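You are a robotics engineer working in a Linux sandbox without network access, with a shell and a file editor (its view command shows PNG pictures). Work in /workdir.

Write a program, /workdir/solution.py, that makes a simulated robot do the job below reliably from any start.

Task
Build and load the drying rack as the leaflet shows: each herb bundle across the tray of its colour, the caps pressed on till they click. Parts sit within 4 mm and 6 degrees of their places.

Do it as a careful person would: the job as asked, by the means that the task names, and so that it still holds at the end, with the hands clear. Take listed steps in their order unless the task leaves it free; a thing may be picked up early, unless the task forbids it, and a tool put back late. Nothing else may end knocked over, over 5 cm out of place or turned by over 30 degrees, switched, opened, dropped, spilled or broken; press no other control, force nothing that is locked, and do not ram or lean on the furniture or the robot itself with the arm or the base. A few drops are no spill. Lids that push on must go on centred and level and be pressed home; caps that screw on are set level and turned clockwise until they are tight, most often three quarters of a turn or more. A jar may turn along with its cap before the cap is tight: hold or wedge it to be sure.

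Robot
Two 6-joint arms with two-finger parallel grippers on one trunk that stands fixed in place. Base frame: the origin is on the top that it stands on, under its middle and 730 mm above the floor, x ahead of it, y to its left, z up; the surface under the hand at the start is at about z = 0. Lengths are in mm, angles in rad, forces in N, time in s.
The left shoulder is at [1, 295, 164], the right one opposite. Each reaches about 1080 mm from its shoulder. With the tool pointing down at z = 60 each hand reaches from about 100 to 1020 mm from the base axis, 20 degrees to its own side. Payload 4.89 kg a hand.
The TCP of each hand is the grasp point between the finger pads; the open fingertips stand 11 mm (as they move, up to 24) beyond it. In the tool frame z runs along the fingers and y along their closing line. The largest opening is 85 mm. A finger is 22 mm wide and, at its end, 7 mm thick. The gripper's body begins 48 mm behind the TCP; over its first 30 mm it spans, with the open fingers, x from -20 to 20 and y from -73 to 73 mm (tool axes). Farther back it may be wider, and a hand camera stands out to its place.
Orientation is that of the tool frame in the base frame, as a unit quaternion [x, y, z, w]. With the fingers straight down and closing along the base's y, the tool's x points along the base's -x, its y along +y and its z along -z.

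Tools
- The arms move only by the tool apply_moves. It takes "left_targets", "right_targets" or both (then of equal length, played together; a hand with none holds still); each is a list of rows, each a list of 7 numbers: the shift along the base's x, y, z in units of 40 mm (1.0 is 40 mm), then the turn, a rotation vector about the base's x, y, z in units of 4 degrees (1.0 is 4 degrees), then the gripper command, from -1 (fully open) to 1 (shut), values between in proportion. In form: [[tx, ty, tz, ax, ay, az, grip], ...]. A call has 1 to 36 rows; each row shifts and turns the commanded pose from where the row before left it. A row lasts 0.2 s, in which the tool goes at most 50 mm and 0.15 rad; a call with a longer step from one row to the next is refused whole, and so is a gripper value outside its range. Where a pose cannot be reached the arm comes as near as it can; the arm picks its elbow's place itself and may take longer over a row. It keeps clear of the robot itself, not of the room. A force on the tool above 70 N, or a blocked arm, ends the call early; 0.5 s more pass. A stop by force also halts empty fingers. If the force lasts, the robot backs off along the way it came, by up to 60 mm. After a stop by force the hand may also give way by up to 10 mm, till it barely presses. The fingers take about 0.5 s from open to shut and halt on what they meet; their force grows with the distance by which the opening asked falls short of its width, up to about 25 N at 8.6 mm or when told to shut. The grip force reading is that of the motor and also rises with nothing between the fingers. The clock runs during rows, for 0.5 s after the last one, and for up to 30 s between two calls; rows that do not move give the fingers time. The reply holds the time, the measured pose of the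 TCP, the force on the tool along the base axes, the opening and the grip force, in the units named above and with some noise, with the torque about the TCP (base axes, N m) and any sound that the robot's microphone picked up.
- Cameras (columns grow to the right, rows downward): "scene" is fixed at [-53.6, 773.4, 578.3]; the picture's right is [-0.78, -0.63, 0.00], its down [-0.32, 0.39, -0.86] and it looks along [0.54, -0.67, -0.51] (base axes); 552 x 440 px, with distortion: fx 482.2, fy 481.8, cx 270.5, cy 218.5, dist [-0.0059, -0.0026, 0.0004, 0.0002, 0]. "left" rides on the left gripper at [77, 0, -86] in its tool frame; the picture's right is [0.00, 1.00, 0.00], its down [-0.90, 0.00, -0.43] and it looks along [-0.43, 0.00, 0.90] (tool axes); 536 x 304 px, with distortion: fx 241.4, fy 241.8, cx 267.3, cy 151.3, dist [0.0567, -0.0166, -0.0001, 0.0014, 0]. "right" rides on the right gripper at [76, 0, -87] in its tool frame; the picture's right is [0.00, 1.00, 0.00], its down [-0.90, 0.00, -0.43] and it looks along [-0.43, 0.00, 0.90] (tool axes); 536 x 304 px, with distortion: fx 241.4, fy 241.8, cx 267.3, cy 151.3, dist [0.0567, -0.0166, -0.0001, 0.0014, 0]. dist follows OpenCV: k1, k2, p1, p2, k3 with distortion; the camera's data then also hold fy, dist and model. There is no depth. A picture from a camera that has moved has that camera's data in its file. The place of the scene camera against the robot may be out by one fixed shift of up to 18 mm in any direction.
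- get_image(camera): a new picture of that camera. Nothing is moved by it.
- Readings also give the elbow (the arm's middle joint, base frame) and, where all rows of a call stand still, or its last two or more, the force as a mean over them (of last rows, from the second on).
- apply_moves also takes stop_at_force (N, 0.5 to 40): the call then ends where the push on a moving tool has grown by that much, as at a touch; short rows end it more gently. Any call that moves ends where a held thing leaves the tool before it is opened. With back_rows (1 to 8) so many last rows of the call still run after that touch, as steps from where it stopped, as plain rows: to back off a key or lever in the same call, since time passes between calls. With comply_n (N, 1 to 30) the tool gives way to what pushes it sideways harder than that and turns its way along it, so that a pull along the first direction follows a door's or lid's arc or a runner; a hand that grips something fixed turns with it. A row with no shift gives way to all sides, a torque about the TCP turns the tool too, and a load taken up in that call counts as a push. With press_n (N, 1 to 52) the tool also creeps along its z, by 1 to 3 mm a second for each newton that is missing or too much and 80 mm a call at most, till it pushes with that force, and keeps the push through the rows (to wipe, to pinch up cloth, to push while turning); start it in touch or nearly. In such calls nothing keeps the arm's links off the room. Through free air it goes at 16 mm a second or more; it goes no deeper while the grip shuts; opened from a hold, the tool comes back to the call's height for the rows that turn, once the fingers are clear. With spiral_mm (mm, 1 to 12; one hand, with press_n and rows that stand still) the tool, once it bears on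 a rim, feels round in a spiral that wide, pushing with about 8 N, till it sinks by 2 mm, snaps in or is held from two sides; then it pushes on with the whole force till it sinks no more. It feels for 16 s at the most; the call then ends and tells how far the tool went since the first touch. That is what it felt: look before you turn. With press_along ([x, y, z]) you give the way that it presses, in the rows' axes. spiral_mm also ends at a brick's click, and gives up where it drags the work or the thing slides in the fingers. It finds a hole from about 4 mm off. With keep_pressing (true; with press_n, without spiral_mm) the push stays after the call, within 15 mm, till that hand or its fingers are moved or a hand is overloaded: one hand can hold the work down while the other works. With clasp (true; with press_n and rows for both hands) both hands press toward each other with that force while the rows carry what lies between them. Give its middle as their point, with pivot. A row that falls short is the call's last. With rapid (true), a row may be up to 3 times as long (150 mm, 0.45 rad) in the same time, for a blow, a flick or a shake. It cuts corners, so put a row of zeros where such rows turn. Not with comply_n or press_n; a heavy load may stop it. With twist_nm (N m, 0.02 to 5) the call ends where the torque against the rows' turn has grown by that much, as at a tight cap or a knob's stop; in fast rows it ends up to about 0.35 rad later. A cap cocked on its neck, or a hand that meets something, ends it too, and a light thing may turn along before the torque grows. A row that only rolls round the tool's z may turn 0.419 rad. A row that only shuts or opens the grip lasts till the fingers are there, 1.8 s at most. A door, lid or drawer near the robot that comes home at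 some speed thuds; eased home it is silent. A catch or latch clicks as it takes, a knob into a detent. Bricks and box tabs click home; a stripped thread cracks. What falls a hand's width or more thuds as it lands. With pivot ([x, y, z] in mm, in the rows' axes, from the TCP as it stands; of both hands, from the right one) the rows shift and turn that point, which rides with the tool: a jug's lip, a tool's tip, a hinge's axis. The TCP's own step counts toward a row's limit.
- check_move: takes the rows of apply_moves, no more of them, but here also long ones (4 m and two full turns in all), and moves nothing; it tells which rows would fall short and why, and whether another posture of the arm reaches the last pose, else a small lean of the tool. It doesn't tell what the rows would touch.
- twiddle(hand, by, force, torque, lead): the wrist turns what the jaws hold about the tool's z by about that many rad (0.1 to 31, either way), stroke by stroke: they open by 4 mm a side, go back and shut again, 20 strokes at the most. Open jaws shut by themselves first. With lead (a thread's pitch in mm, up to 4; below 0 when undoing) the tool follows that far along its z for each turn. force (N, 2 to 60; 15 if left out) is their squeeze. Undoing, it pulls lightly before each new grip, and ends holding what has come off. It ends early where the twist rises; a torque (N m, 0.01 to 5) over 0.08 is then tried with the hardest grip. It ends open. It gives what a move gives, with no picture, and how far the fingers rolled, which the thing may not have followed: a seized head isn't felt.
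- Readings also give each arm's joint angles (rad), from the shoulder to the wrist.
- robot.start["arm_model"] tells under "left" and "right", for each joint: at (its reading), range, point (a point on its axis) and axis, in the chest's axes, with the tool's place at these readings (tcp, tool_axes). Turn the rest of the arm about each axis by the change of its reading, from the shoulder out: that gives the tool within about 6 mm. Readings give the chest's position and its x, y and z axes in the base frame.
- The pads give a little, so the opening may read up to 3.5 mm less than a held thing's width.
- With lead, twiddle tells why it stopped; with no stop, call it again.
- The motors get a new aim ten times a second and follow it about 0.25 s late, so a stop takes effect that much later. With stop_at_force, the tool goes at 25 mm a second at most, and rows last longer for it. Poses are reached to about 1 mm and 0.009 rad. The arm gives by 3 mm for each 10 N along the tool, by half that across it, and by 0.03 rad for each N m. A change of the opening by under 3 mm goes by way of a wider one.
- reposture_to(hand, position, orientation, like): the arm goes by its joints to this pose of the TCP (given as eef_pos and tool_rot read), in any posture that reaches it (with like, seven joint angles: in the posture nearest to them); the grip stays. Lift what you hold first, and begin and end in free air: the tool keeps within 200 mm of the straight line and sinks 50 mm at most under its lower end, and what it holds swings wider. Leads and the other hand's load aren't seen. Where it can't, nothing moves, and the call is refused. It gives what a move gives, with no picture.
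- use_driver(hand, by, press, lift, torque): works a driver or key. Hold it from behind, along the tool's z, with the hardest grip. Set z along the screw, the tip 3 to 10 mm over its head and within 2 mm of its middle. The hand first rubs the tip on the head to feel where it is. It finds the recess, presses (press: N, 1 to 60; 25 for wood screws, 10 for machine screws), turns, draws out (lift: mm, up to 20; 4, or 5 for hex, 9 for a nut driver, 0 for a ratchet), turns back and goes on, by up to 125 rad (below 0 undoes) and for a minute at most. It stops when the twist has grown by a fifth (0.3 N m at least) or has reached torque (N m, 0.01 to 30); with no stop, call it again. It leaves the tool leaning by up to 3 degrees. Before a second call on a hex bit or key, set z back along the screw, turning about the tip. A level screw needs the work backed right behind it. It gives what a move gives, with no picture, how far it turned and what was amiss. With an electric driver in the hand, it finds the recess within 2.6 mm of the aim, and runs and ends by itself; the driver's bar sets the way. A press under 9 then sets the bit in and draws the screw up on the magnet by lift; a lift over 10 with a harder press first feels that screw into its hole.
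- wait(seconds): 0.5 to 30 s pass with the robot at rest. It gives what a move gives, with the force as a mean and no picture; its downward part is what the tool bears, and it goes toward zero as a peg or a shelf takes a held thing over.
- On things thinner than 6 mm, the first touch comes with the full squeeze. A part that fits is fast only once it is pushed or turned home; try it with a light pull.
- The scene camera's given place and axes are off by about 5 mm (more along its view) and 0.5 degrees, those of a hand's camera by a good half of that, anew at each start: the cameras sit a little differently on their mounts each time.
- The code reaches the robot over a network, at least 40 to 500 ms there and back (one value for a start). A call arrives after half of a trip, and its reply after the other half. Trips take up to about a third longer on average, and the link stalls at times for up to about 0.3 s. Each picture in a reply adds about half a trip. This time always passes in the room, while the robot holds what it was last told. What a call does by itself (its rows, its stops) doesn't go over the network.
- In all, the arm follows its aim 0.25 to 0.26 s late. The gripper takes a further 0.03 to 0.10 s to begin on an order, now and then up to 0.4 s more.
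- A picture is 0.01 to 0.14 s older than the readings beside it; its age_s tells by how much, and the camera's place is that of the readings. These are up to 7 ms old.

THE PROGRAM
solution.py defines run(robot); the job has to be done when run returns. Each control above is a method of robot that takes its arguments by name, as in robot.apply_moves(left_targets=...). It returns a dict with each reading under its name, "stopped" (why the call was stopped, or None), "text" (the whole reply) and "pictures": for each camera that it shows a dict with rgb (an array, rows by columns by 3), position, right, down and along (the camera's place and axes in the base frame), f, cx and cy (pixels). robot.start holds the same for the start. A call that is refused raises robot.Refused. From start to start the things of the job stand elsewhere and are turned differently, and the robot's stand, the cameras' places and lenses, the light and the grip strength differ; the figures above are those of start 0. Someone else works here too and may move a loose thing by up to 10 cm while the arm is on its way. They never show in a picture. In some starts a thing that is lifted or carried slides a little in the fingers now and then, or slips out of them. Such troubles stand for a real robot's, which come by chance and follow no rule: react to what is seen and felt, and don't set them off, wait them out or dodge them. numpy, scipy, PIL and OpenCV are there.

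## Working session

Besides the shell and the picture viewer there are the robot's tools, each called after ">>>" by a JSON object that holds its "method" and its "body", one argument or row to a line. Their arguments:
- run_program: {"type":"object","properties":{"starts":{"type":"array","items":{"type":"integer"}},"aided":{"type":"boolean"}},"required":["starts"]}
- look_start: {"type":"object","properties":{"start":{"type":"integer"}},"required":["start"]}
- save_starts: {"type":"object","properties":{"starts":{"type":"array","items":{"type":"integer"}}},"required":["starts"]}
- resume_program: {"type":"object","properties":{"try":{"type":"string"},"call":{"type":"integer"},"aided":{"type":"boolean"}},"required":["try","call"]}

Start 0 reads:
clock: 0.0
left_eef_pos: [559.6, 37.8, 329.4]
left_tool_rot: [0.0, 1.0, 0.0, 0.0]
left_ft_force: [0.1, -0.7, 0.1]
left_wrist_torque: [-0.01, 0.01, 0.02]
left_gripper_width: 84.9
left_grip_force: 0.0
left_joint angles: [0.438, 0.293, 0.0, 1.278, 1.569, 1.571, 0.438]
left_elbow: [167.9, 360.1, 570.3]
right_eef_pos: [604.2, -444.6, 333.9]
right_tool_rot: [0.0, 1.0, 0.0, 0.0]
right_ft_force: [-0.5, -0.2, -0.2]
right_wrist_torque: [0.01, 0.02, -0.02]
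right_gripper_width: 85.0
right_grip_force: 0.0
right_joint angles: [-0.293, 0.086, 0.0, 1.515, 1.6, 1.571, -0.293]
right_elbow: [97.4, -424.3, 586.8]
chest position: [0.1, -0.1, 164.0]
chest axes: [[1.0, 0.0, 0.0], [0.0, 1.0, 0.0], [0.0, 0.0, 1.0]]
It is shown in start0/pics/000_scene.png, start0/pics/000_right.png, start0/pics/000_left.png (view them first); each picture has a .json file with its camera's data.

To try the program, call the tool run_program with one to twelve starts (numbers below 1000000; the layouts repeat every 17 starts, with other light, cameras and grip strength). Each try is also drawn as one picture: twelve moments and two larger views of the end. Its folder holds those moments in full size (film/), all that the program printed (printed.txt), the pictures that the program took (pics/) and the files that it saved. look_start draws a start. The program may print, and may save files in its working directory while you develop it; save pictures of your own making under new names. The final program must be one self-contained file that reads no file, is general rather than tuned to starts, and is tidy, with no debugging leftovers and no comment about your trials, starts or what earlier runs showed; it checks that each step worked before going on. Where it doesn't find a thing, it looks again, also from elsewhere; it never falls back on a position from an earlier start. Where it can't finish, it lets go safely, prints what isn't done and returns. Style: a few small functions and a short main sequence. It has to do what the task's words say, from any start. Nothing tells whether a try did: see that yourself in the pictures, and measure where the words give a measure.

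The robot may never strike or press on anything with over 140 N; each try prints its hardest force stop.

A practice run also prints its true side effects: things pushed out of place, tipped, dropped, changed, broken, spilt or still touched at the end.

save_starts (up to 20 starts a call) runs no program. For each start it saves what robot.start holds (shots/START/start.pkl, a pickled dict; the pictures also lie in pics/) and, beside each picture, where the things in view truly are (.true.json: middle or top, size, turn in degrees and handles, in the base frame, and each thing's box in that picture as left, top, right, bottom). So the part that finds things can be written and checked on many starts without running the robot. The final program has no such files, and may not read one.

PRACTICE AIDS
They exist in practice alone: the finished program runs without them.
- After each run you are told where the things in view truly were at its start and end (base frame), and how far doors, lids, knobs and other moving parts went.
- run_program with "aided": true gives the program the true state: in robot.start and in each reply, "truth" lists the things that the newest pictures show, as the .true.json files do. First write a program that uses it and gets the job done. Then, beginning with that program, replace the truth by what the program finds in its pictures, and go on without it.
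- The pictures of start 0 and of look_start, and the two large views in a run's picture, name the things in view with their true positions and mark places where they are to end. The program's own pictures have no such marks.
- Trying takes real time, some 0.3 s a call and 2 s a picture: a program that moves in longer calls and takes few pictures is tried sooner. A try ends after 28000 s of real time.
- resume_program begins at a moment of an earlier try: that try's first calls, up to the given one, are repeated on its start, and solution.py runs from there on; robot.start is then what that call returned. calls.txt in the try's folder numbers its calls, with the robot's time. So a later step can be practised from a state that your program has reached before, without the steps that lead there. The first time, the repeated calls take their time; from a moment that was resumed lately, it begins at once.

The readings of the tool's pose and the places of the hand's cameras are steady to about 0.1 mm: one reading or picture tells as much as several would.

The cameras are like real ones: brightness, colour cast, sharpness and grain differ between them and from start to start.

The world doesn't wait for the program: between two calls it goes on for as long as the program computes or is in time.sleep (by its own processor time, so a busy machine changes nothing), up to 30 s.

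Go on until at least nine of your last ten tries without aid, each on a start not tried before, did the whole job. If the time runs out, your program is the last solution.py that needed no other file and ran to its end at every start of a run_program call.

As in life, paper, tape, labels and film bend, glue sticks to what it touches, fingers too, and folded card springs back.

```bash
cd /workdir; ls -laR . | head -50; cat start0/pics/*.json
```

```text
.:
total 16
drwxr-xr-x  4 agent agent 4096 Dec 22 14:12 .
drwxr-xr-x 22 root  root  4096 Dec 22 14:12 ..
drwxr-xr-x  2 agent agent 4096 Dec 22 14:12 pics
drwxr-xr-x  3 agent agent 4096 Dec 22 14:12 start0

./pics:
total 8
drwxr-xr-x 2 agent agent 4096 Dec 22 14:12 .
drwxr-xr-x 4 agent agent 4096 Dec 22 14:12 ..

./start0:
total 12
drwxr-xr-x 3 agent agent 4096 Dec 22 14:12 .
drwxr-xr-x 4 agent agent 4096 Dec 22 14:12 ..
drwxr-xr-x 2 agent agent 4096 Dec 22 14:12 pics

./start0/pics:
total 788
drwxr-xr-x 2 agent agent   4096 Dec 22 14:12 .
drwxr-xr-x 3 agent agent   4096 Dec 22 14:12 ..
-rw-r--r-- 1 agent agent    270 Jan  1  1970 000_left.json
-rw-r--r-- 1 agent agent 224735 Jan  1  1970 000_left.png
-rw-r--r-- 1 agent agent    274 Jan  1  1970 000_right.json
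-rw-r--r-- 1 agent agent 192776 Jan  1  1970 000_right.png
-rw-r--r-- 1 agent agent    273 Jan  1  1970 000_scene.json
-rw-r--r-- 1 agent agent 362201 Jan  1  1970 000_scene.png
{"position": [482.4, 37.6, 415.2], "right": [0.0008, 1.0, 0.0001], "down": [0.9024, -0.0007, 0.4308], "along": [0.4308, -0.0002, -0.9024], "f": 241.4, "cx": 267.3, "cy": 151.3, "fy": 241.8, "dist": [0.0567, -0.0166, -0.0001, 0.0014, 0], "model": "radial", "age_s": 0.03}{"position": [529.2, -444.5, 420.5], "right": [0.0008, 1.0, -0.0002], "down": [0.9023, -0.0006, 0.4312], "along": [0.4312, -0.0005, -0.9023], "f": 241.4, "cx": 267.3, "cy": 151.3, "fy": 241.8, "dist": [0.0567, -0.0166, -0.0001, 0.0014, 0], "model": "radial", "age_s": 0.025}{"position": [-53.6, 773.4, 578.3], "right": [-0.7756, -0.6313, 0.0], "down": [-0.319, 0.3919, -0.863], "along": [0.5448, -0.6693, -0.5053], "f": 482.2, "cx": 270.5, "cy": 218.5, "fy": 481.8, "dist": [-0.0059, -0.0026, 0.0004, 0.0002, 0], "model": "radial", "age_s": 0.037}
```

View /workdir/start0/pics/000_scene.png

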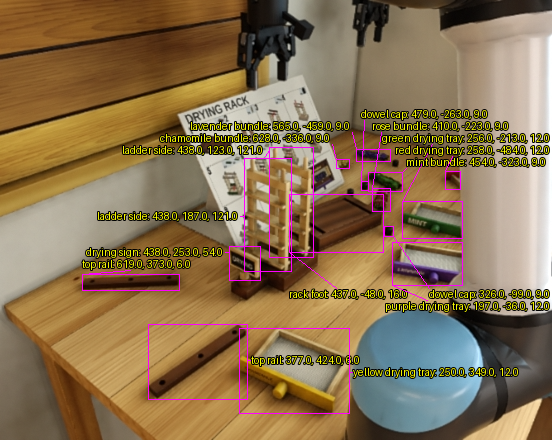

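View /workdir/start0/pics/000_right.png

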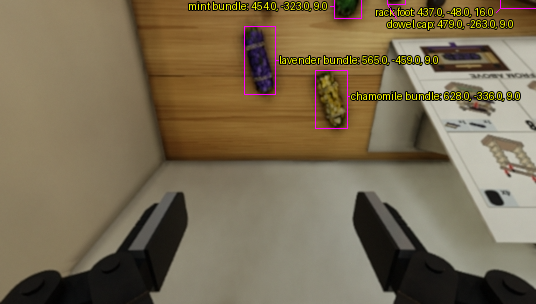

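View /workdir/start0/pics/000_left.png

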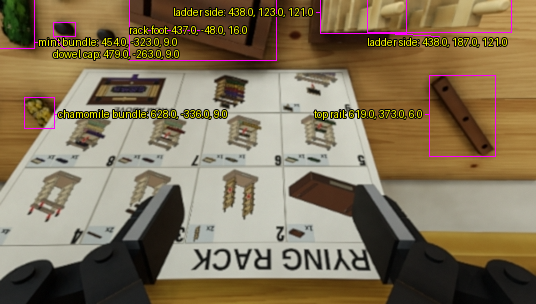

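>>> {"method": "save_starts", "body": {
  "starts": [0,1,2,3,4,5,6,7,8,9,10,11,12,13,14,15,16]
}}

```text
shots/0: start.pkl, pics/000_scene.true.json, pics/000_right.true.json, pics/000_left.true.json
shots/1: start.pkl, pics/000_scene.true.json, pics/000_right.true.json, pics/000_left.true.json
shots/2: start.pkl, pics/000_scene.true.json, pics/000_right.true.json, pics/000_left.true.json
shots/3: start.pkl, pics/000_scene.true.json, pics/000_right.true.json, pics/000_left.true.json
shots/4: start.pkl, pics/000_scene.true.json, pics/000_right.true.json, pics/000_left.true.json
shots/5: start.pkl, pics/000_scene.true.json, pics/000_right.true.json, pics/000_left.true.json
shots/6: start.pkl, pics/000_scene.true.json, pics/000_right.true.json, pics/000_left.true.json
shots/7: start.pkl, pics/000_scene.true.json, pics/000_right.true.json, pics/000_left.true.json
shots/8: start.pkl, pics/000_scene.true.json, pics/000_right.true.json, pics/000_left.true.json
shots/9: start.pkl, pics/000_scene.true.json, pics/000_right.true.json, pics/000_left.true.json
shots/10: start.pkl, pics/000_scene.true.json, pics/000_right.true.json, pics/000_left.true.json
shots/11: start.pkl, pics/000_scene.true.json, pics/000_right.true.json, pics/000_left.true.json
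shots/12: start.pkl, pics/000_scene.true.json, pics/000_right.true.json, pics/000_left.true.json
shots/13: start.pkl, pics/000_scene.true.json, pics/000_right.true.json, pics/000_left.true.json
shots/14: start.pkl, pics/000_scene.true.json, pics/000_right.true.json, pics/000_left.true.json
shots/15: start.pkl, pics/000_scene.true.json, pics/000_right.true.json, pics/000_left.true.json
shots/16: start.pkl, pics/000_scene.true.json, pics/000_right.true.json, pics/000_left.true.json
```

```bash
cd /workdir; ls -R shots | head -40; nproc; free -g; python3 -c "import cv2,scipy,numpy,sys;print(cv2.__version__,scipy.__version__,numpy.__version__,sys.version)"; pip list 2>/dev/null
```

```text
shots:
0
1
10
11
12
13
14
15
16
2
3
4
5
6
7
8
9

shots/0:
pics
start.pkl

shots/0/pics:
000_left.json
000_left.png
000_left.true.json
000_right.json
000_right.png
000_right.true.json
000_scene.json
000_scene.png
000_scene.true.json

shots/1:
pics
start.pkl

shots/1/pics:
000_left.json
2
               total        used        free      shared  buff/cache   available
Mem:               3           0           3           0           0           3
Swap:              0           0           0
4.12.0 1.16.1 2.3.5 3.13.15 (main, Aug  5 2026, 12:25:43) [GCC 15.3.0]
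```

```bash
cd /workdir; cat shots/0/pics/000_scene.true.json; echo; python3 -c "
import pickle
s=pickle.load(open('shots/0/start.pkl','rb'))
for k,v in s.items():
    if k=='pictures':
        for c,p in v.items(): print(c,{a:(b if a!='rgb' else b.shape) for a,b in p.items()})
    else: print(k,repr(v))
"
```

```text
{"time_s": 0.0, "things": [{"name": "rack foot", "centre": [437.0, -48.0, 16.0], "size": [190.0, 116.0, 32.0], "yaw": 75.0, "tilt": 0, "foot_top_z": [0.0, 32.0], "box": [289, 194, 383, 252]}, {"name": "ladder side", "centre": [438.0, 187.0, 121.0], "size": [26.0, 90.0, 229.0], "yaw": -90.0, "tilt": 0, "foot_top_z": [6.0, 235.0], "box": [244, 158, 291, 271]}, {"name": "top rail", "centre": [377.0, 424.0, 6.0], "size": [176.0, 20.0, 12.0], "yaw": -94.0, "tilt": 0, "foot_top_z": [0.0, 12.0], "box": [148, 324, 247, 399]}, {"name": "ladder side", "centre": [438.0, 123.0, 121.0], "size": [26.0, 90.0, 229.0], "yaw": -90.0, "tilt": 0, "foot_top_z": [6.0, 235.0], "box": [269, 147, 313, 257]}, {"name": "top rail", "centre": [619.0, 373.0, 6.0], "size": [176.0, 20.0, 12.0], "yaw": -136.0, "tilt": 0, "foot_top_z": [0.0, 12.0], "box": [82, 274, 179, 290]}, {"name": "green drying tray", "centre": [256.0, -213.0, 12.0], "size": [152.0, 116.0, 24.0], "yaw": -171.0, "tilt": 0, "foot_top_z": [0.0, 24.0], "box": [402, 201, 462, 238]}, {"name": "mint bundle", "centre": [454.0, -323.0, 9.0], "size": [100.0, 32.0, 18.0], "yaw": 164.0, "tilt": 0, "foot_top_z": [0.0, 18.0], "box": [368, 172, 402, 191]}, {"name": "yellow drying tray", "centre": [250.0, 349.0, 12.0], "size": [152.0, 116.0, 24.0], "yaw": -171.0, "tilt": 0, "foot_top_z": [0.0, 24.0], "box": [239, 328, 349, 413]}, {"name": "chamomile bundle", "centre": [628.0, -336.0, 9.0], "size": [100.0, 32.0, 18.0], "yaw": 23.0, "tilt":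 0, "foot_top_z": [0.0, 18.0], "box": [336, 159, 349, 168]}, {"name": "red drying tray", "centre": [258.0, -484.0, 12.0], "size": [152.0, 116.0, 24.0], "yaw": 48.0, "tilt": 0, "foot_top_z": [0.0, 24.0], "box": [445, 171, 460, 189]}, {"name": "rose bundle", "centre": [410.0, -223.0, 9.0], "size": [100.0, 32.0, 18.0], "yaw": 111.0, "tilt": 0, "foot_top_z": [0.0, 18.0], "box": [372, 188, 390, 211]}, {"name": "purple drying tray", "centre": [197.0, -36.0, 12.0], "size": [152.0, 116.0, 24.0], "yaw": -158.0, "tilt": 0, "foot_top_z": [0.0, 24.0], "box": [392, 242, 462, 285]}, {"name": "lavender bundle", "centre": [565.0, -459.0, 9.0], "size": [100.0, 32.0, 18.0], "yaw": -166.0, "tilt": 0, "foot_top_z": [0.0, 18.0], "box": [356, 149, 390, 161]}, {"name": "drying sign", "centre": [438.0, 253.0, 54.0], "size": [66.0, 16.0, 66.0], "yaw": 0.0, "tilt": 0, "foot_top_z": [21.0, 87.0], "box": [229, 246, 260, 280]}, {"name": "dowel cap", "centre": [479.0, -263.0, 9.0], "size": [18.0, 18.0, 18.0], "yaw": -155.0, "tilt": 0, "foot_top_z": [0.0, 18.0], "box": [361, 181, 368, 190]}, {"name": "dowel cap", "centre": [326.0, -99.0, 9.0], "size": [18.0, 18.0, 18.0], "yaw": -72.0, "tilt": 0, "foot_top_z": [0.0, 18.0], "box": [384, 226, 393, 236]}]}
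stopped None
text 'clock: 0.0\nleft_eef_pos: [559.6, 37.8, 329.4]\nleft_tool_rot: [0.0, 1.0, 0.0, 0.0]\nleft_ft_force: [0.1, -0.7, 0.1]\nleft_wrist_torque: [-0.01, 0.01, 0.02]\nleft_gripper_width: 84.9\nleft_grip_force: 0.0\nleft_joint angles: [0.438, 0.293, 0.0, 1.278, 1.569, 1.571, 0.438]\nleft_elbow: [167.9, 360.1, 570.3]\nright_eef_pos: [604.2, -444.6, 333.9]\nright_tool_rot: [0.0, 1.0, 0.0, 0.0]\nright_ft_force: [-0.5, -0.2, -0.2]\nright_wrist_torque: [0.01, 0.02, -0.02]\nright_gripper_width: 85.0\nright_grip_force: 0.0\nright_joint angles: [-0.293, 0.086, 0.0, 1.515, 1.6, 1.571, -0.293]\nright_elbow: [97.4, -424.3, 586.8]\nchest position: [0.1, -0.1, 164.0]\nchest axes: [[1.0, 0.0, 0.0], [0.0, 1.0, 0.0], [0.0, 0.0, 1.0]]'
clock 0.0
left_eef_pos [559.6, 37.8, 329.4]
left_tool_rot [0.0, 1.0, 0.0, 0.0]
left_ft_force [0.1, -0.7, 0.1]
left_wrist_torque [-0.01, 0.01, 0.02]
left_gripper_width 84.9
left_grip_force 0.0
left_joint angles [0.438, 0.293, 0.0, 1.278, 1.569, 1.571, 0.438]
left_elbow [167.9, 360.1, 570.3]
right_eef_pos [604.2, -444.6, 333.9]
right_tool_rot [0.0, 1.0, 0.0, 0.0]
right_ft_force [-0.5, -0.2, -0.2]
right_wrist_torque [0.01, 0.02, -0.02]
right_gripper_width 85.0
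right_grip_force 0.0
right_joint angles [-0.293, 0.086, 0.0, 1.515, 1.6, 1.571, -0.293]
right_elbow [97.4, -424.3, 586.8]
chest position [0.1, -0.1, 164.0]
chest axes [[1.0, 0.0, 0.0], [0.0, 1.0, 0.0], [0.0, 0.0, 1.0]]
scene {'position': array([-53.6, 773.4, 578.3]), 'right': array([-0.7756, -0.6313,  0.    ]), 'down': array([-0.319 ,  0.3919, -0.863 ]), 'along': array([ 0.5448, -0.6693, -0.5053]), 'f': 482.2, 'cx': 270.5, 'cy': 218.5, 'fy': 481.8, 'dist': array([-0.0059, -0.0026,  0.0004,  0.0002,  0.    ]), 'model': 'radial', 'age_s': 0.037, 'rgb': (440, 552, 3)}
right {'position': array([ 529.2, -444.5,  420.5]), 'right': array([ 8.e-04,  1.e+00, -2.e-04]), 'down': array([ 9.023e-01, -6.000e-04,  4.312e-01]), 'along': array([ 4.312e-01, -5.000e-04, -9.023e-01]), 'f': 241.4, 'cx': 267.3, 'cy': 151.3, 'fy': 241.8, 'dist': array([ 0.0567, -0.0166, -0.0001,  0.0014,  0.    ]), 'model': 'radial', 'age_s': 0.025, 'rgb': (304, 536, 3)}
left {'position': array([482.4,  37.6, 415.2]), 'right': array([8.e-04, 1.e+00, 1.e-04]), 'down': array([ 9.024e-01, -7.000e-04,  4.308e-01]), 'along': array([ 4.308e-01, -2.000e-04, -9.024e-01]), 'f': 241.4, 'cx': 267.3, 'cy': 151.3, 'fy': 241.8, 'dist': array([ 0.0567, -0.0166, -0.0001,  0.0014,  0.    ]), 'model': 'radial', 'age_s': 0.03, 'rgb': (304, 536, 3)}
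arm_model {'left': {'at': [0.43825, 0.29304, 0.0, 1.27688, 1.56992, 1.5708, 0.43825], 'range': [[-2.96706, 2.96706], [-1.65806, 1.95477], [0.0, 0.0], [0.03491, 2.86234], [-1.15192, 4.76475], [-2.96706, 2.96706], [-3.05433, 3.05433]], 'point': [[60.0, 420.0, 0.0], [1.4, 295.0, 0.0], [1.4, 295.0, 0.0], [168.2, 361.6, 406.9], [523.1, 195.2, 407.3], [469.2, 80.2, 407.3], [559.8, 37.8, 307.3]], 'axis': [[0.0, 0.0, -1.0], [0.4244, 0.9055, 0.0], [0.0, 0.0, 0.0], [0.4244, 0.9055, 0.0], [-0.4244, -0.9055, 0.0], [0.9055, -0.4244, -0.0001], [0.0001, 0.0, 1.0]], 'slides': [False, False, False, False, False, False, False], 'tcp': [559.7, 37.8, 165.2], 'tool_axes': [[-1.0, 0.0, 0.0001], [0.0, 1.0, 0.0], [-0.0001, 0.0, -1.0]]}, 'right': {'at': [-0.29356, 0.08552, 0.0, 1.51495, 1.60047, 1.5708, -0.29356], 'range': [[-2.96706, 2.96706], [-1.65806, 1.95477], [0.0, 0.0], [0.03491, 2.86234], [-1.15192, 4.76475], [-2.96706, 2.96706], [-3.05433, 3.05433]], 'point': [[60.0, -420.0, 0.0], [99.9, -287.9, 0.0], [99.9, -287.9, 0.0], [96.8, -423.8, 423.5], [471.8, -537.2, 411.9], [508.6, -415.6, 411.9], [604.3, -444.6, 311.9]], 'axis': [[0.0, 0.0, 1.0], [0.2894, 0.9572, 0.0], [0.0, 0.0, 0.0], [0.2894, 0.9572, 0.0], [-0.2894, -0.9572, 0.0], [-0.9572, 0.2894, 0.0], [0.0, 0.0, -1.0]], 'slides': [False, False, False, False, False, False, False], 'tcp': [604.3, -444.6, 169.8], 'tool_axes': [[-1.0, 0.0, 0.0], [0.0, 1.0, 0.0], [0.0, 0.0, -1.0]]}}
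```

```bash
cd /workdir; python3 -c "
import cv2,numpy as np
for cam in ['scene','left']:
    ims=[cv2.imread(f'shots/{i}/pics/000_{cam}.png') for i in range(17)]
    ims.append(ims[0]*0)
    for k in range(3):
        r=[np.hstack(ims[k*6+j*3:k*6+j*3+3]) for j in range(2)]
        cv2.imwrite(f'/tmp/m_{cam}{k}.png',np.vstack(r))
import json
for i in range(17):
    T={}
    for c in ['scene','left','right']:
        for t in json.load(open(f'shots/{i}/pics/000_{c}.true.json'))['things']:
            T[(t['name'],tuple(t['centre']))]=t
    print(i,len(T))
    for k,t in sorted(T.items()): print('   ',t['name'],t['centre'],t['size'],t['yaw'],t['tilt'])
" > /tmp/l.txt; head -150 /tmp/l.txt
```

```text
0 16
    chamomile bundle [628.0, -336.0, 9.0] [100.0, 32.0, 18.0] 23.0 0
    dowel cap [326.0, -99.0, 9.0] [18.0, 18.0, 18.0] -72.0 0
    dowel cap [479.0, -263.0, 9.0] [18.0, 18.0, 18.0] -155.0 0
    drying sign [438.0, 253.0, 54.0] [66.0, 16.0, 66.0] 0.0 0
    green drying tray [256.0, -213.0, 12.0] [152.0, 116.0, 24.0] -171.0 0
    ladder side [438.0, 123.0, 121.0] [26.0, 90.0, 229.0] -90.0 0
    ladder side [438.0, 187.0, 121.0] [26.0, 90.0, 229.0] -90.0 0
    lavender bundle [565.0, -459.0, 9.0] [100.0, 32.0, 18.0] -166.0 0
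    mint bundle [454.0, -323.0, 9.0] [100.0, 32.0, 18.0] 164.0 0
    purple drying tray [197.0, -36.0, 12.0] [152.0, 116.0, 24.0] -158.0 0
    rack foot [437.0, -48.0, 16.0] [190.0, 116.0, 32.0] 75.0 0
    red drying tray [258.0, -484.0, 12.0] [152.0, 116.0, 24.0] 48.0 0
    rose bundle [410.0, -223.0, 9.0] [100.0, 32.0, 18.0] 111.0 0
    top rail [377.0, 424.0, 6.0] [176.0, 20.0, 12.0] -94.0 0
    top rail [619.0, 373.0, 6.0] [176.0, 20.0, 12.0] -136.0 0
    yellow drying tray [250.0, 349.0, 12.0] [152.0, 116.0, 24.0] -171.0 0
1 16
    chamomile bundle [481.0, -308.0, 9.0] [100.0, 32.0, 18.0] -108.0 0
    dowel cap [362.0, -463.0, 9.0] [18.0, 18.0, 18.0] -136.0 0
    dowel cap [529.0, -465.0, 9.0] [18.0, 18.0, 18.0] 122.0 0
    drying sign [438.0, 203.0, 54.0] [66.0, 16.0, 66.0] 0.0 0
    green drying tray [213.0, -250.0, 12.0] [152.0, 116.0, 24.0] -90.0 0
    ladder side [438.0, 73.0, 121.0] [26.0, 90.0, 229.0] -90.0 0
    ladder side [438.0, 137.0, 121.0] [26.0, 90.0, 229.0] -90.0 0
    lavender bundle [560.0, -558.0, 9.0] [100.0, 32.0, 18.0] -64.0 0
    mint bundle [445.0, -451.0, 9.0] [100.0, 32.0, 18.0] -103.0 0
    purple drying tray [173.0, -4.0, 12.0] [152.0, 116.0, 24.0] -138.0 0
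    rack foot [374.0, -103.0, 16.0] [190.0, 116.0, 32.0] -74.0 0
    red drying tray [232.0, -484.0, 12.0] [152.0, 116.0, 24.0] 14.0 0
    rose bundle [325.0, -311.0, 9.0] [100.0, 32.0, 18.0] 94.0 0
    top rail [398.0, 321.0, 6.0] [176.0, 20.0, 12.0] 82.0 0
    top rail [545.0, 297.0, 6.0] [176.0, 20.0, 12.0] 162.0 0
    yellow drying tray [234.0, 214.0, 12.0] [152.0, 116.0, 24.0] 57.0 0
2 16
    chamomile bundle [471.0, -173.0, 9.0] [100.0, 32.0, 18.0] -97.0 0
    dowel cap [526.0, -183.0, 9.0] [18.0, 18.0, 18.0] -54.0 0
    dowel cap [532.0, -369.0, 9.0] [18.0, 18.0, 18.0] 26.0 0
    dowel cap [681.0, -262.0, 9.0] [18.0, 18.0, 18.0] -32.0 0
    drying sign [438.0, 303.0, 54.0] [66.0, 16.0, 66.0] 0.0 0
    green drying tray [214.0, -151.0, 12.0] [152.0, 116.0, 24.0] -95.0 0
    ladder side [438.0, 173.0, 121.0] [26.0, 90.0, 229.0] -90.0 0
    ladder side [438.0, 237.0, 121.0] [26.0, 90.0, 229.0] -90.0 0
    lavender bundle [398.0, -205.0, 9.0] [100.0, 32.0, 18.0] -70.0 0
    mint bundle [449.0, -484.0, 9.0] [100.0, 32.0, 18.0] 170.0 0
    purple drying tray [172.0, 44.0, 12.0] [152.0, 116.0, 24.0] 115.0 0
    rack foot [384.0, 33.0, 16.0] [190.0, 116.0, 32.0] -95.0 0
    rose bundle [410.0, -386.0, 9.0] [100.0, 32.0, 18.0] -100.0 0
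    top rail [390.0, 415.0, 6.0] [176.0, 20.0, 12.0] -93.0 0
    top rail [516.0, 466.0, 6.0] [176.0, 20.0, 12.0] 89.0 0
    yellow drying tray [238.0, 270.0, 12.0] [152.0, 116.0, 24.0] 48.0 0
3 16
    chamomile bundle [478.0, -264.0, 9.0] [100.0, 32.0, 18.0] 25.0 0
    dowel cap [502.0, -85.0, 9.0] [18.0, 18.0, 18.0] -156.0 0
    dowel cap [581.0, -389.0, 9.0] [18.0, 18.0, 18.0] -115.0 0
    drying sign [438.0, 303.0, 54.0] [66.0, 16.0, 66.0] 0.0 0
    ladder side [438.0, 173.0, 121.0] [26.0, 90.0, 229.0] -90.0 0
    ladder side [438.0, 237.0, 121.0] [26.0, 90.0, 229.0] -90.0 0
    lavender bundle [443.0, -416.0, 9.0] [100.0, 32.0, 18.0] 103.0 0
    mint bundle [629.0, -312.0, 9.0] [100.0, 32.0, 18.0] -40.0 0
    purple drying tray [108.0, 167.0, 12.0] [152.0, 116.0, 24.0] -105.0 0
    rack foot [305.0, 4.0, 16.0] [190.0, 116.0, 32.0] 1.0 0
    rack leaflet [632.0, 5.0, 133.0] [420.0, 193.0, 265.0] -90.0 0
    red drying tray [256.0, -404.0, 12.0] [152.0, 116.0, 24.0] 69.0 0
    rose bundle [470.0, 23.0, 9.0] [100.0, 32.0, 18.0] -103.0 0
    top rail [418.0, 484.0, 6.0] [176.0, 20.0, 12.0] -75.0 0
    top rail [523.0, 410.0, 6.0] [176.0, 20.0, 12.0] -87.0 0
    yellow drying tray [280.0, 414.0, 12.0] [152.0, 116.0, 24.0] -90.0 0
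4 16
    chamomile bundle [479.0, -160.0, 9.0] [100.0, 32.0, 18.0] -100.0 0
    dowel cap [518.0, -351.0, 9.0] [18.0, 18.0, 18.0] 50.0 0
    dowel cap [613.0, -284.0, 9.0] [18.0, 18.0, 18.0] -6.0 0
    drying sign [438.0, 303.0, 54.0] [66.0, 16.0, 66.0] 0.0 0
    green drying tray [148.0, -208.0, 12.0] [152.0, 116.0, 24.0] 41.0 0
    ladder side [438.0, 173.0, 121.0] [26.0, 90.0, 229.0] -90.0 0
    ladder side [438.0, 237.0, 121.0] [26.0, 90.0, 229.0] -90.0 0
    lavender bundle [323.0, -181.0, 9.0] [100.0, 32.0, 18.0] 80.0 0
    mint bundle [537.0, -257.0, 9.0] [100.0, 32.0, 18.0] -176.0 0
    purple drying tray [169.0, 157.0, 12.0] [152.0, 116.0, 24.0] -43.0 0
    rack foot [397.0, 29.0, 16.0] [190.0, 116.0, 32.0] -87.0 0
    red drying tray [215.0, -426.0, 12.0] [152.0, 116.0, 24.0] 132.0 0
    rose bundle [224.0, -65.0, 9.0] [100.0, 32.0, 18.0] -12.0 0
    top rail [473.0, 454.0, 6.0] [176.0, 20.0, 12.0] -134.0 0
    top rail [489.0, 348.0, 6.0] [176.0, 20.0, 12.0] 4.0 0
    yellow drying tray [275.0, 438.0, 12.0] [152.0, 116.0, 24.0] 134.0 0
5 16
    chamomile bundle [469.0, -271.0, 9.0] [100.0, 32.0, 18.0] 8.0 0
    dowel cap [565.0, -362.0, 9.0] [18.0, 18.0, 18.0] 103.0 0
    dowel cap [626.0, -499.0, 9.0] [18.0, 18.0, 18.0] -80.0 0
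    dowel cap [686.0, -345.0, 9.0] [18.0, 18.0, 18.0] -48.0 0
    drying sign [438.0, 203.0, 54.0] [66.0, 16.0, 66.0] 0.0 0
    green drying tray [248.0, -292.0, 12.0] [152.0, 116.0, 24.0] -76.0 0
    ladder side [438.0, 73.0, 121.0] [26.0, 90.0, 229.0] -90.0 0
    ladder side [438.0, 137.0, 121.0] [26.0, 90.0, 229.0] -90.0 0
    lavender bundle [512.0, -425.0, 9.0] [100.0, 32.0, 18.0] -157.0 0
    rack foot [432.0, -99.0, 16.0] [190.0, 116.0, 32.0] -96.0 0
    rack leaflet [632.0, -95.0, 133.0] [420.0, 193.0, 265.0] -90.0 0
    red drying tray [242.0, -497.0, 12.0] [152.0, 116.0, 24.0] 161.0 0
    rose bundle [368.0, -290.0, 9.0] [100.0, 32.0, 18.0] -86.0 0
    top rail [400.0, 382.0, 6.0] [176.0, 20.0, 12.0] 97.0 0
    top rail [583.0, 249.0, 6.0] [176.0, 20.0, 12.0] 130.0 0
    yellow drying tray [279.0, 232.0, 12.0] [152.0, 116.0, 24.0] 10.0 0
6 16
    chamomile bundle [425.0, -426.0, 9.0] [100.0, 32.0, 18.0] -172.0 0
    dowel cap [263.0, -367.0, 9.0] [18.0, 18.0, 18.0] -7.0 0
    dowel cap [299.0, -209.0, 9.0] [18.0, 18.0, 18.0] -121.0 0
    drying sign [438.0, 203.0, 54.0] [66.0, 16.0, 66.0] 0.0 0
    green drying tray [166.0, -199.0, 12.0] [152.0, 116.0, 24.0] 81.0 0
    ladder side [438.0, 73.0, 121.0] [26.0, 90.0, 229.0] -90.0 0
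    ladder side [438.0, 137.0, 121.0] [26.0, 90.0, 229.0] -90.0 0
    lavender bundle [561.0, -538.0, 9.0] [100.0, 32.0, 18.0] 74.0 0
    mint bundle [347.0, -324.0, 9.0] [100.0, 32.0, 18.0] 94.0 0
    purple drying tray [207.0, 49.0, 12.0] [152.0, 116.0, 24.0] -139.0 0
    rack foot [429.0, -95.0, 16.0] [190.0, 116.0, 32.0] 85.0 0
    red drying tray [204.0, -516.0, 12.0] [152.0, 116.0, 24.0] -93.0 0
    rose bundle [181.0, -361.0, 9.0] [100.0, 32.0, 18.0] -5.0 0
    top rail [424.0, 329.0, 6.0] [176.0, 20.0, 12.0] -103.0 0
    top rail [592.0, 357.0, 6.0] [176.0, 20.0, 12.0] 103.0 0
    yellow drying tray [251.0, 374.0, 12.0] [152.0, 116.0, 24.0] 52.0 0
7 16
    chamomile bundle [243.0, 70.0, 9.0] [100.0, 32.0, 18.0] -180.0 0
    dowel cap [237.0, -4.0, 9.0] [18.0, 18.0, 18.0] -47.0 0
    dowel cap [268.0, -145.0, 9.0] [18.0, 18.0, 18.0] -96.0 0
    dowel cap [568.0, -309.0, 9.0] [18.0, 18.0, 18.0] -56.0 0
    drying sign [438.0, 303.0, 54.0] [66.0, 16.0, 66.0] 0.0 0
    green drying tray [227.0, -256.0, 12.0] [152.0, 116.0, 24.0] 159.0 0
    ladder side [438.0, 173.0, 121.0] [26.0, 90.0, 229.0] -90.0 0
    ladder side [438.0, 237.0, 121.0] [26.0, 90.0, 229.0] -90.0 0
    lavender bundle [479.0, -372.0, 9.0] [100.0, 32.0, 18.0] 92.0 0
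    mint bundle [373.0, -413.0, 9.0] [100.0, 32.0, 18.0] 91.0 0
    purple drying tray [201.0, 197.0, 12.0] [152.0, 116.0, 24.0] -14.0 0
    rack foot [415.0, 36.0, 16.0] [190.0, 116.0, 32.0] -96.0 0
    rose bundle [406.0, -171.0, 9.0] [100.0, 32.0, 18.0] -13.0 0
    top rail [379.0, 385.0, 6.0] [176.0, 20.0, 12.0] -93.0 0
    top rail [596.0, 438.0, 6.0] [176.0, 20.0, 12.0] -84.0 0
    yellow drying tray [280.0, 380.0, 12.0] [152.0, 116.0, 24.0] -98.0 0
8 16
    chamomile bundle [438.0, -188.0, 9.0] [100.0, 32.0, 18.0] -111.0 0
    dowel cap [542.0, -341.0, 9.0] [18.0, 18.0, 18.0] 168.0 0
    dowel cap [657.0, -286.0, 9.0] [18.0, 18.0, 18.0] -109.0 0
    drying sign [438.0, 303.0, 54.0] [66.0, 16.0, 66.0] 0.0 0
    green drying tray [179.0, -28.0, 12.0] [152.0, 116.0, 24.0] 107.0 0
    ladder side [438.0, 173.0, 121.0] [26.0, 90.0, 229.0] -90.0 0
    ladder side [438.0, 237.0, 121.0] [26.0, 90.0, 229.0] -90.0 0
    lavender bundle [436.0, -333.0, 9.0] [100.0, 32.0, 18.0] -78.0 0
    mint bundle [348.0, -336.0, 9.0] [100.0, 32.0, 18.0] -96.0 0
    purple drying tray [270.0, 207.0, 12.0] [152.0, 116.0, 24.0] -91.0 0
    rack foot [393.0, 45.0, 16.0] [190.0, 116.0, 32.0] 1.0 0
    red drying tray [209.0, -275.0, 12.0] [152.0, 116.0, 24.0] -59.0 0
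    rose bundle [451.0, -71.0, 9.0] [100.0, 32.0, 18.0] 32.0 0
```

View /tmp/m_scene0.png

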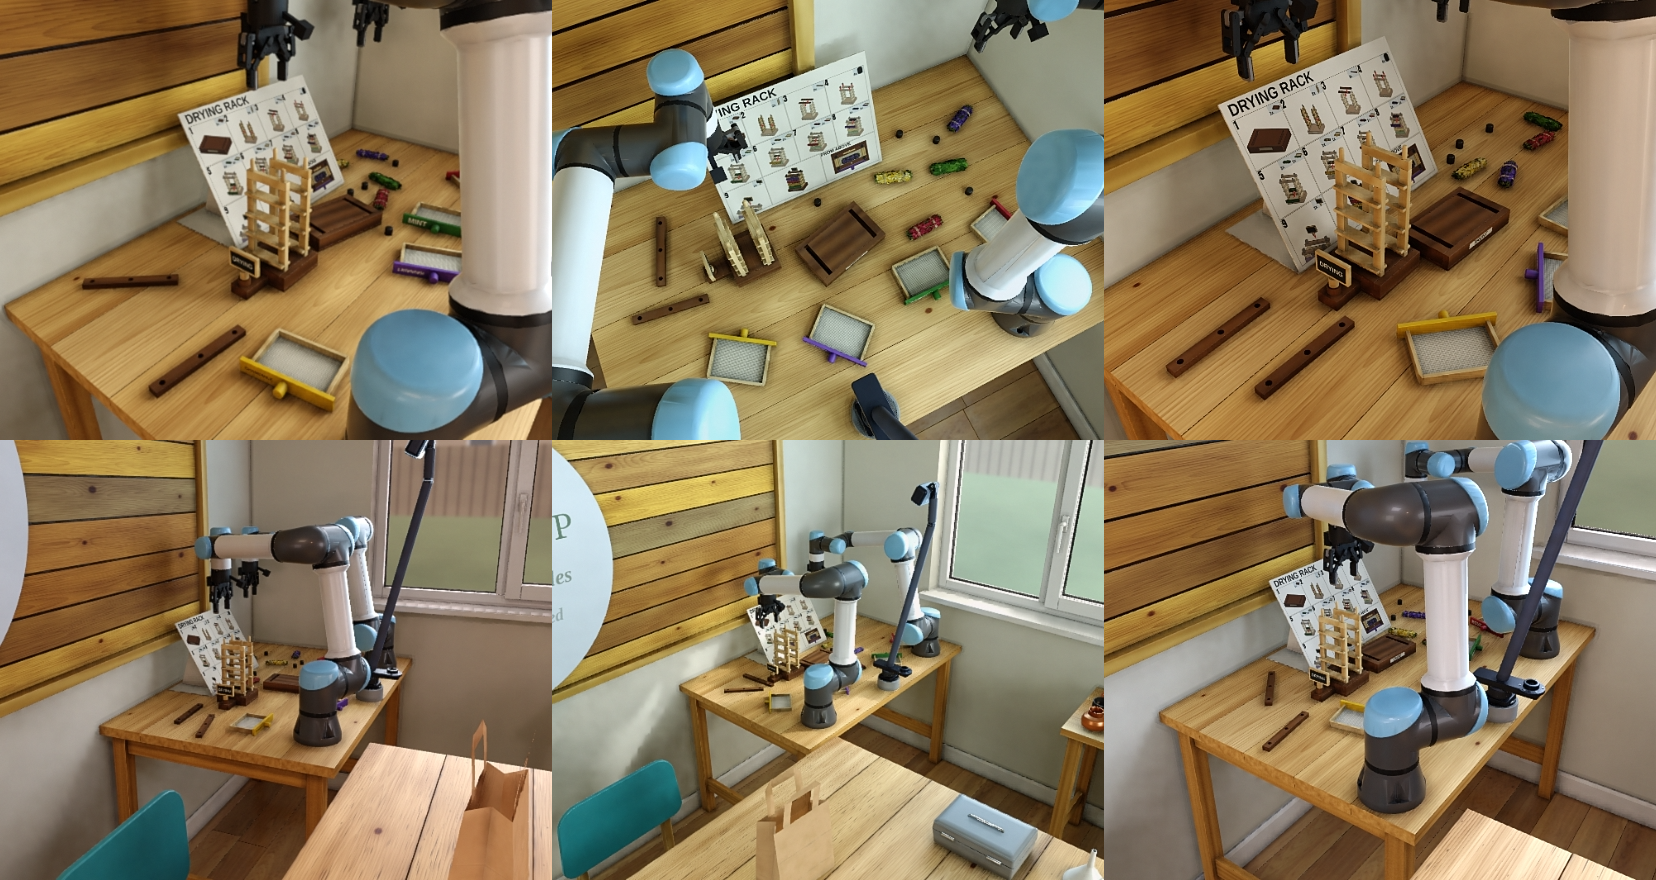

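View /tmp/m_scene1.png

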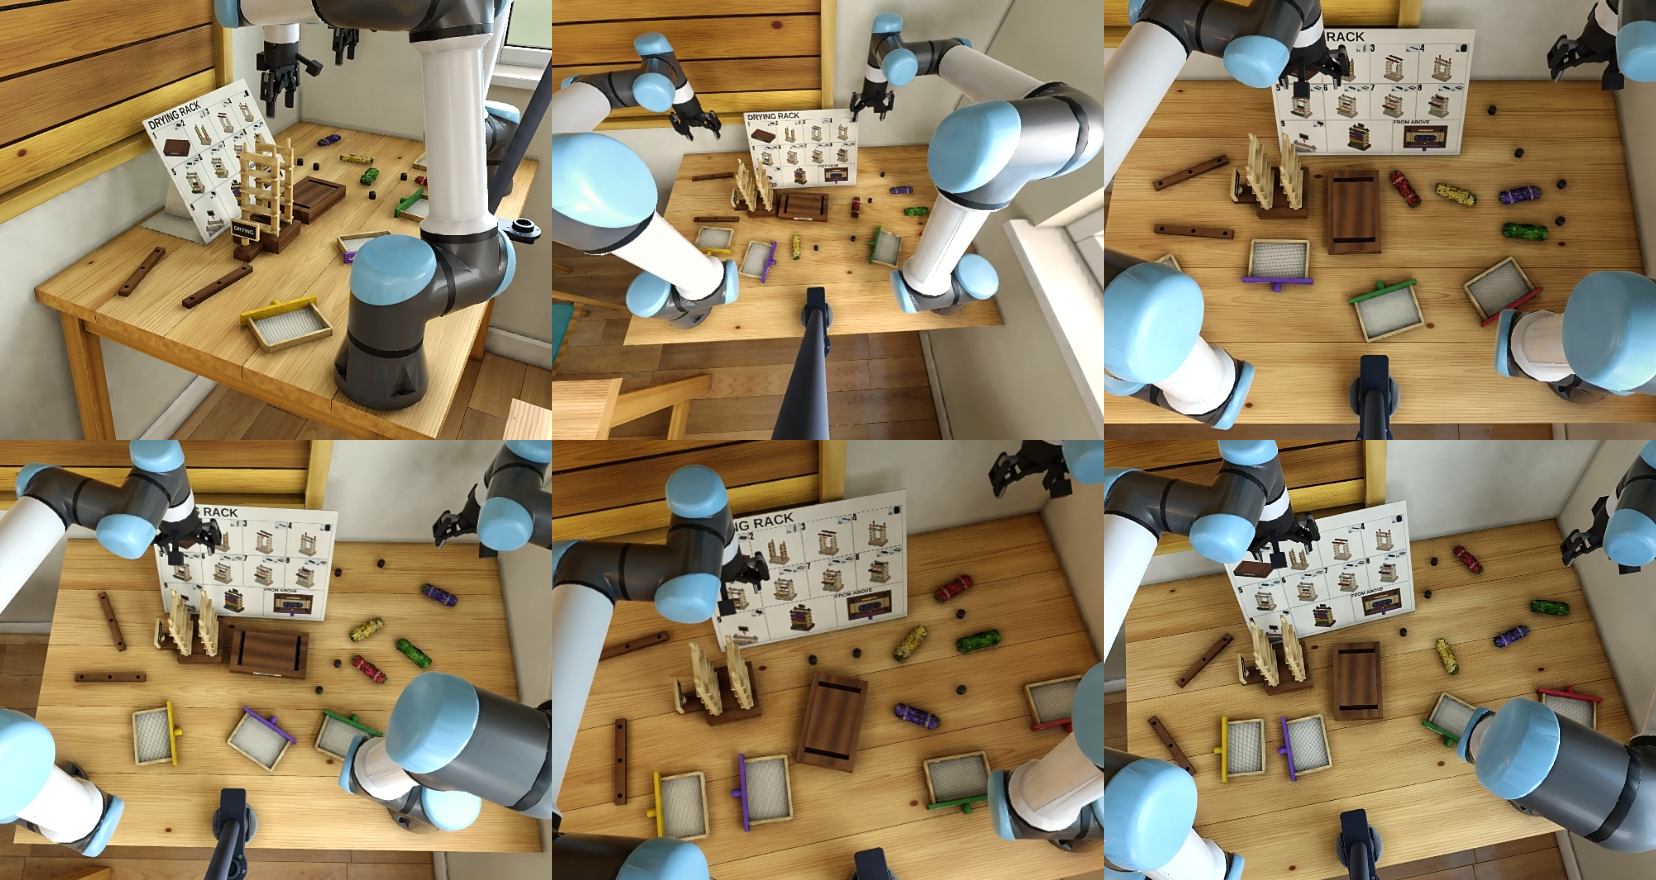

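View /tmp/m_scene2.png

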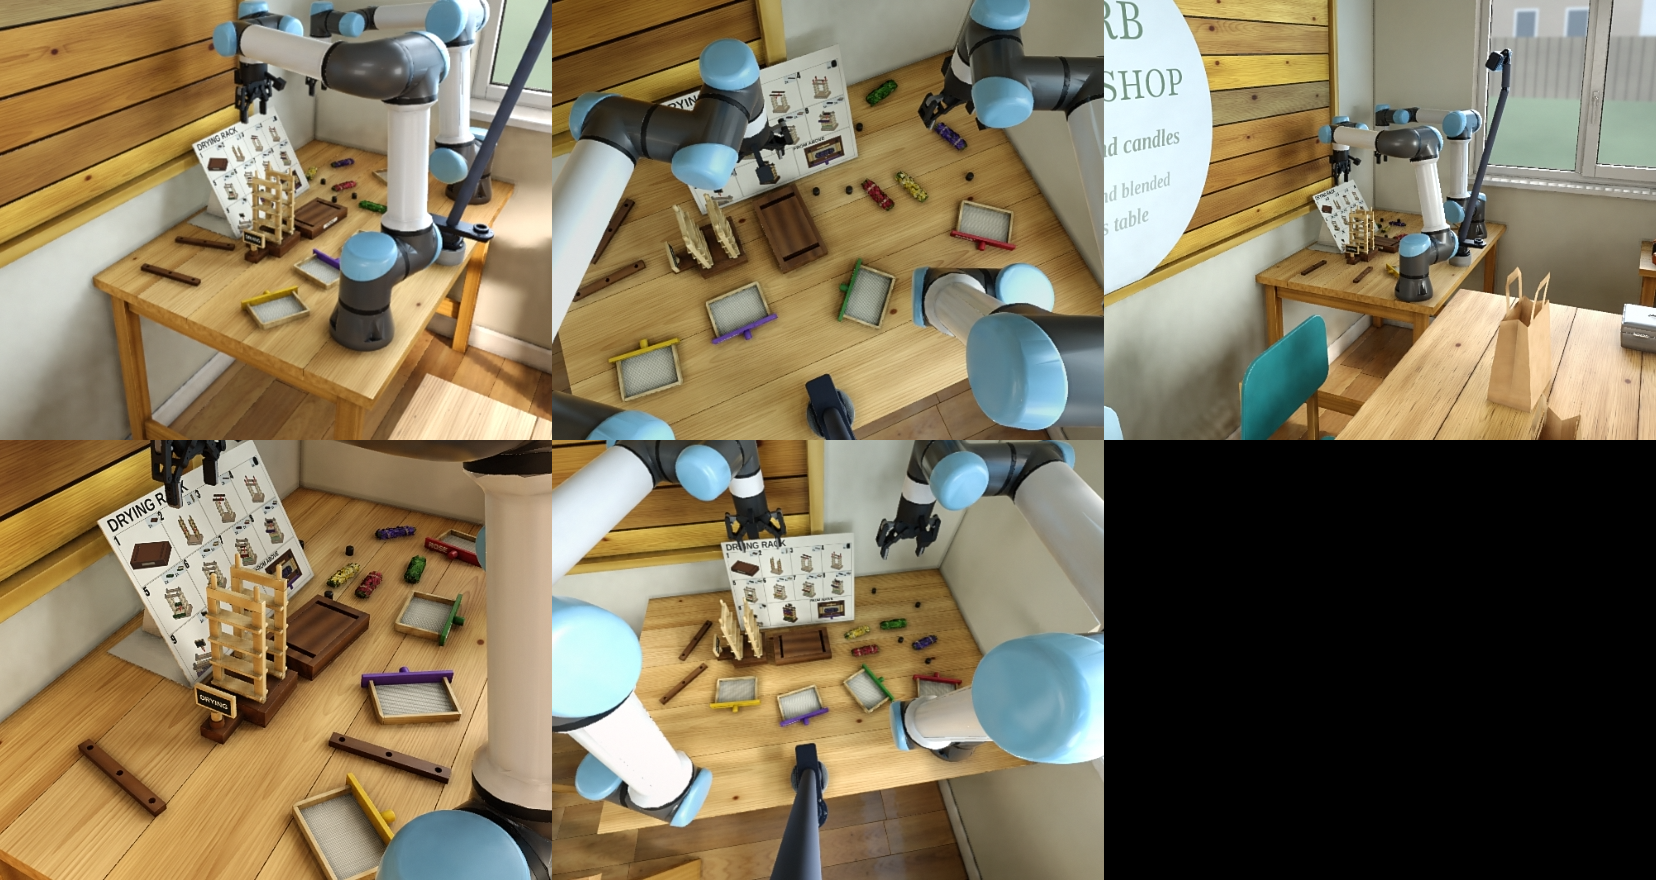

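>>> {"method": "look_start", "body": {
  "start": 1
}}

```text
clock: 0.0
left_eef_pos: [551.8, 100.1, 272.0]
left_tool_rot: [0.0, 1.0, 0.0, 0.0]
left_ft_force: [-1.4, 0.0, 0.0]
left_wrist_torque: [-0.03, 0.01, 0.0]
left_gripper_width: 85.3
left_grip_force: 0.0
left_joint angles: [0.346, 0.201, 0.0, 1.541, 1.742, 1.571, 0.346]
left_elbow: [136.9, 386.0, 584.0]
right_eef_pos: [566.1, -565.8, 297.3]
right_tool_rot: [0.0, 1.0, 0.0, 0.001]
right_ft_force: [-0.2, -0.4, -0.3]
right_wrist_torque: [0.03, -0.01, -0.02]
right_gripper_width: 85.1
right_grip_force: 0.0
right_joint angles: [-0.538, 0.047, 0.0, 1.649, 1.698, 1.571, -0.538]
right_elbow: [80.8, -423.8, 587.6]
chest position: [0.1, 0.0, 164.0]
chest axes: [[1.0, -0.0002, 0.0], [0.0002, 1.0, 0.0], [0.0, 0.0, 1.0]]
pictures: runs/002_start1/pics/000_scene.png, runs/002_start1/pics/000_right.png, runs/002_start1/pics/000_left.png
```

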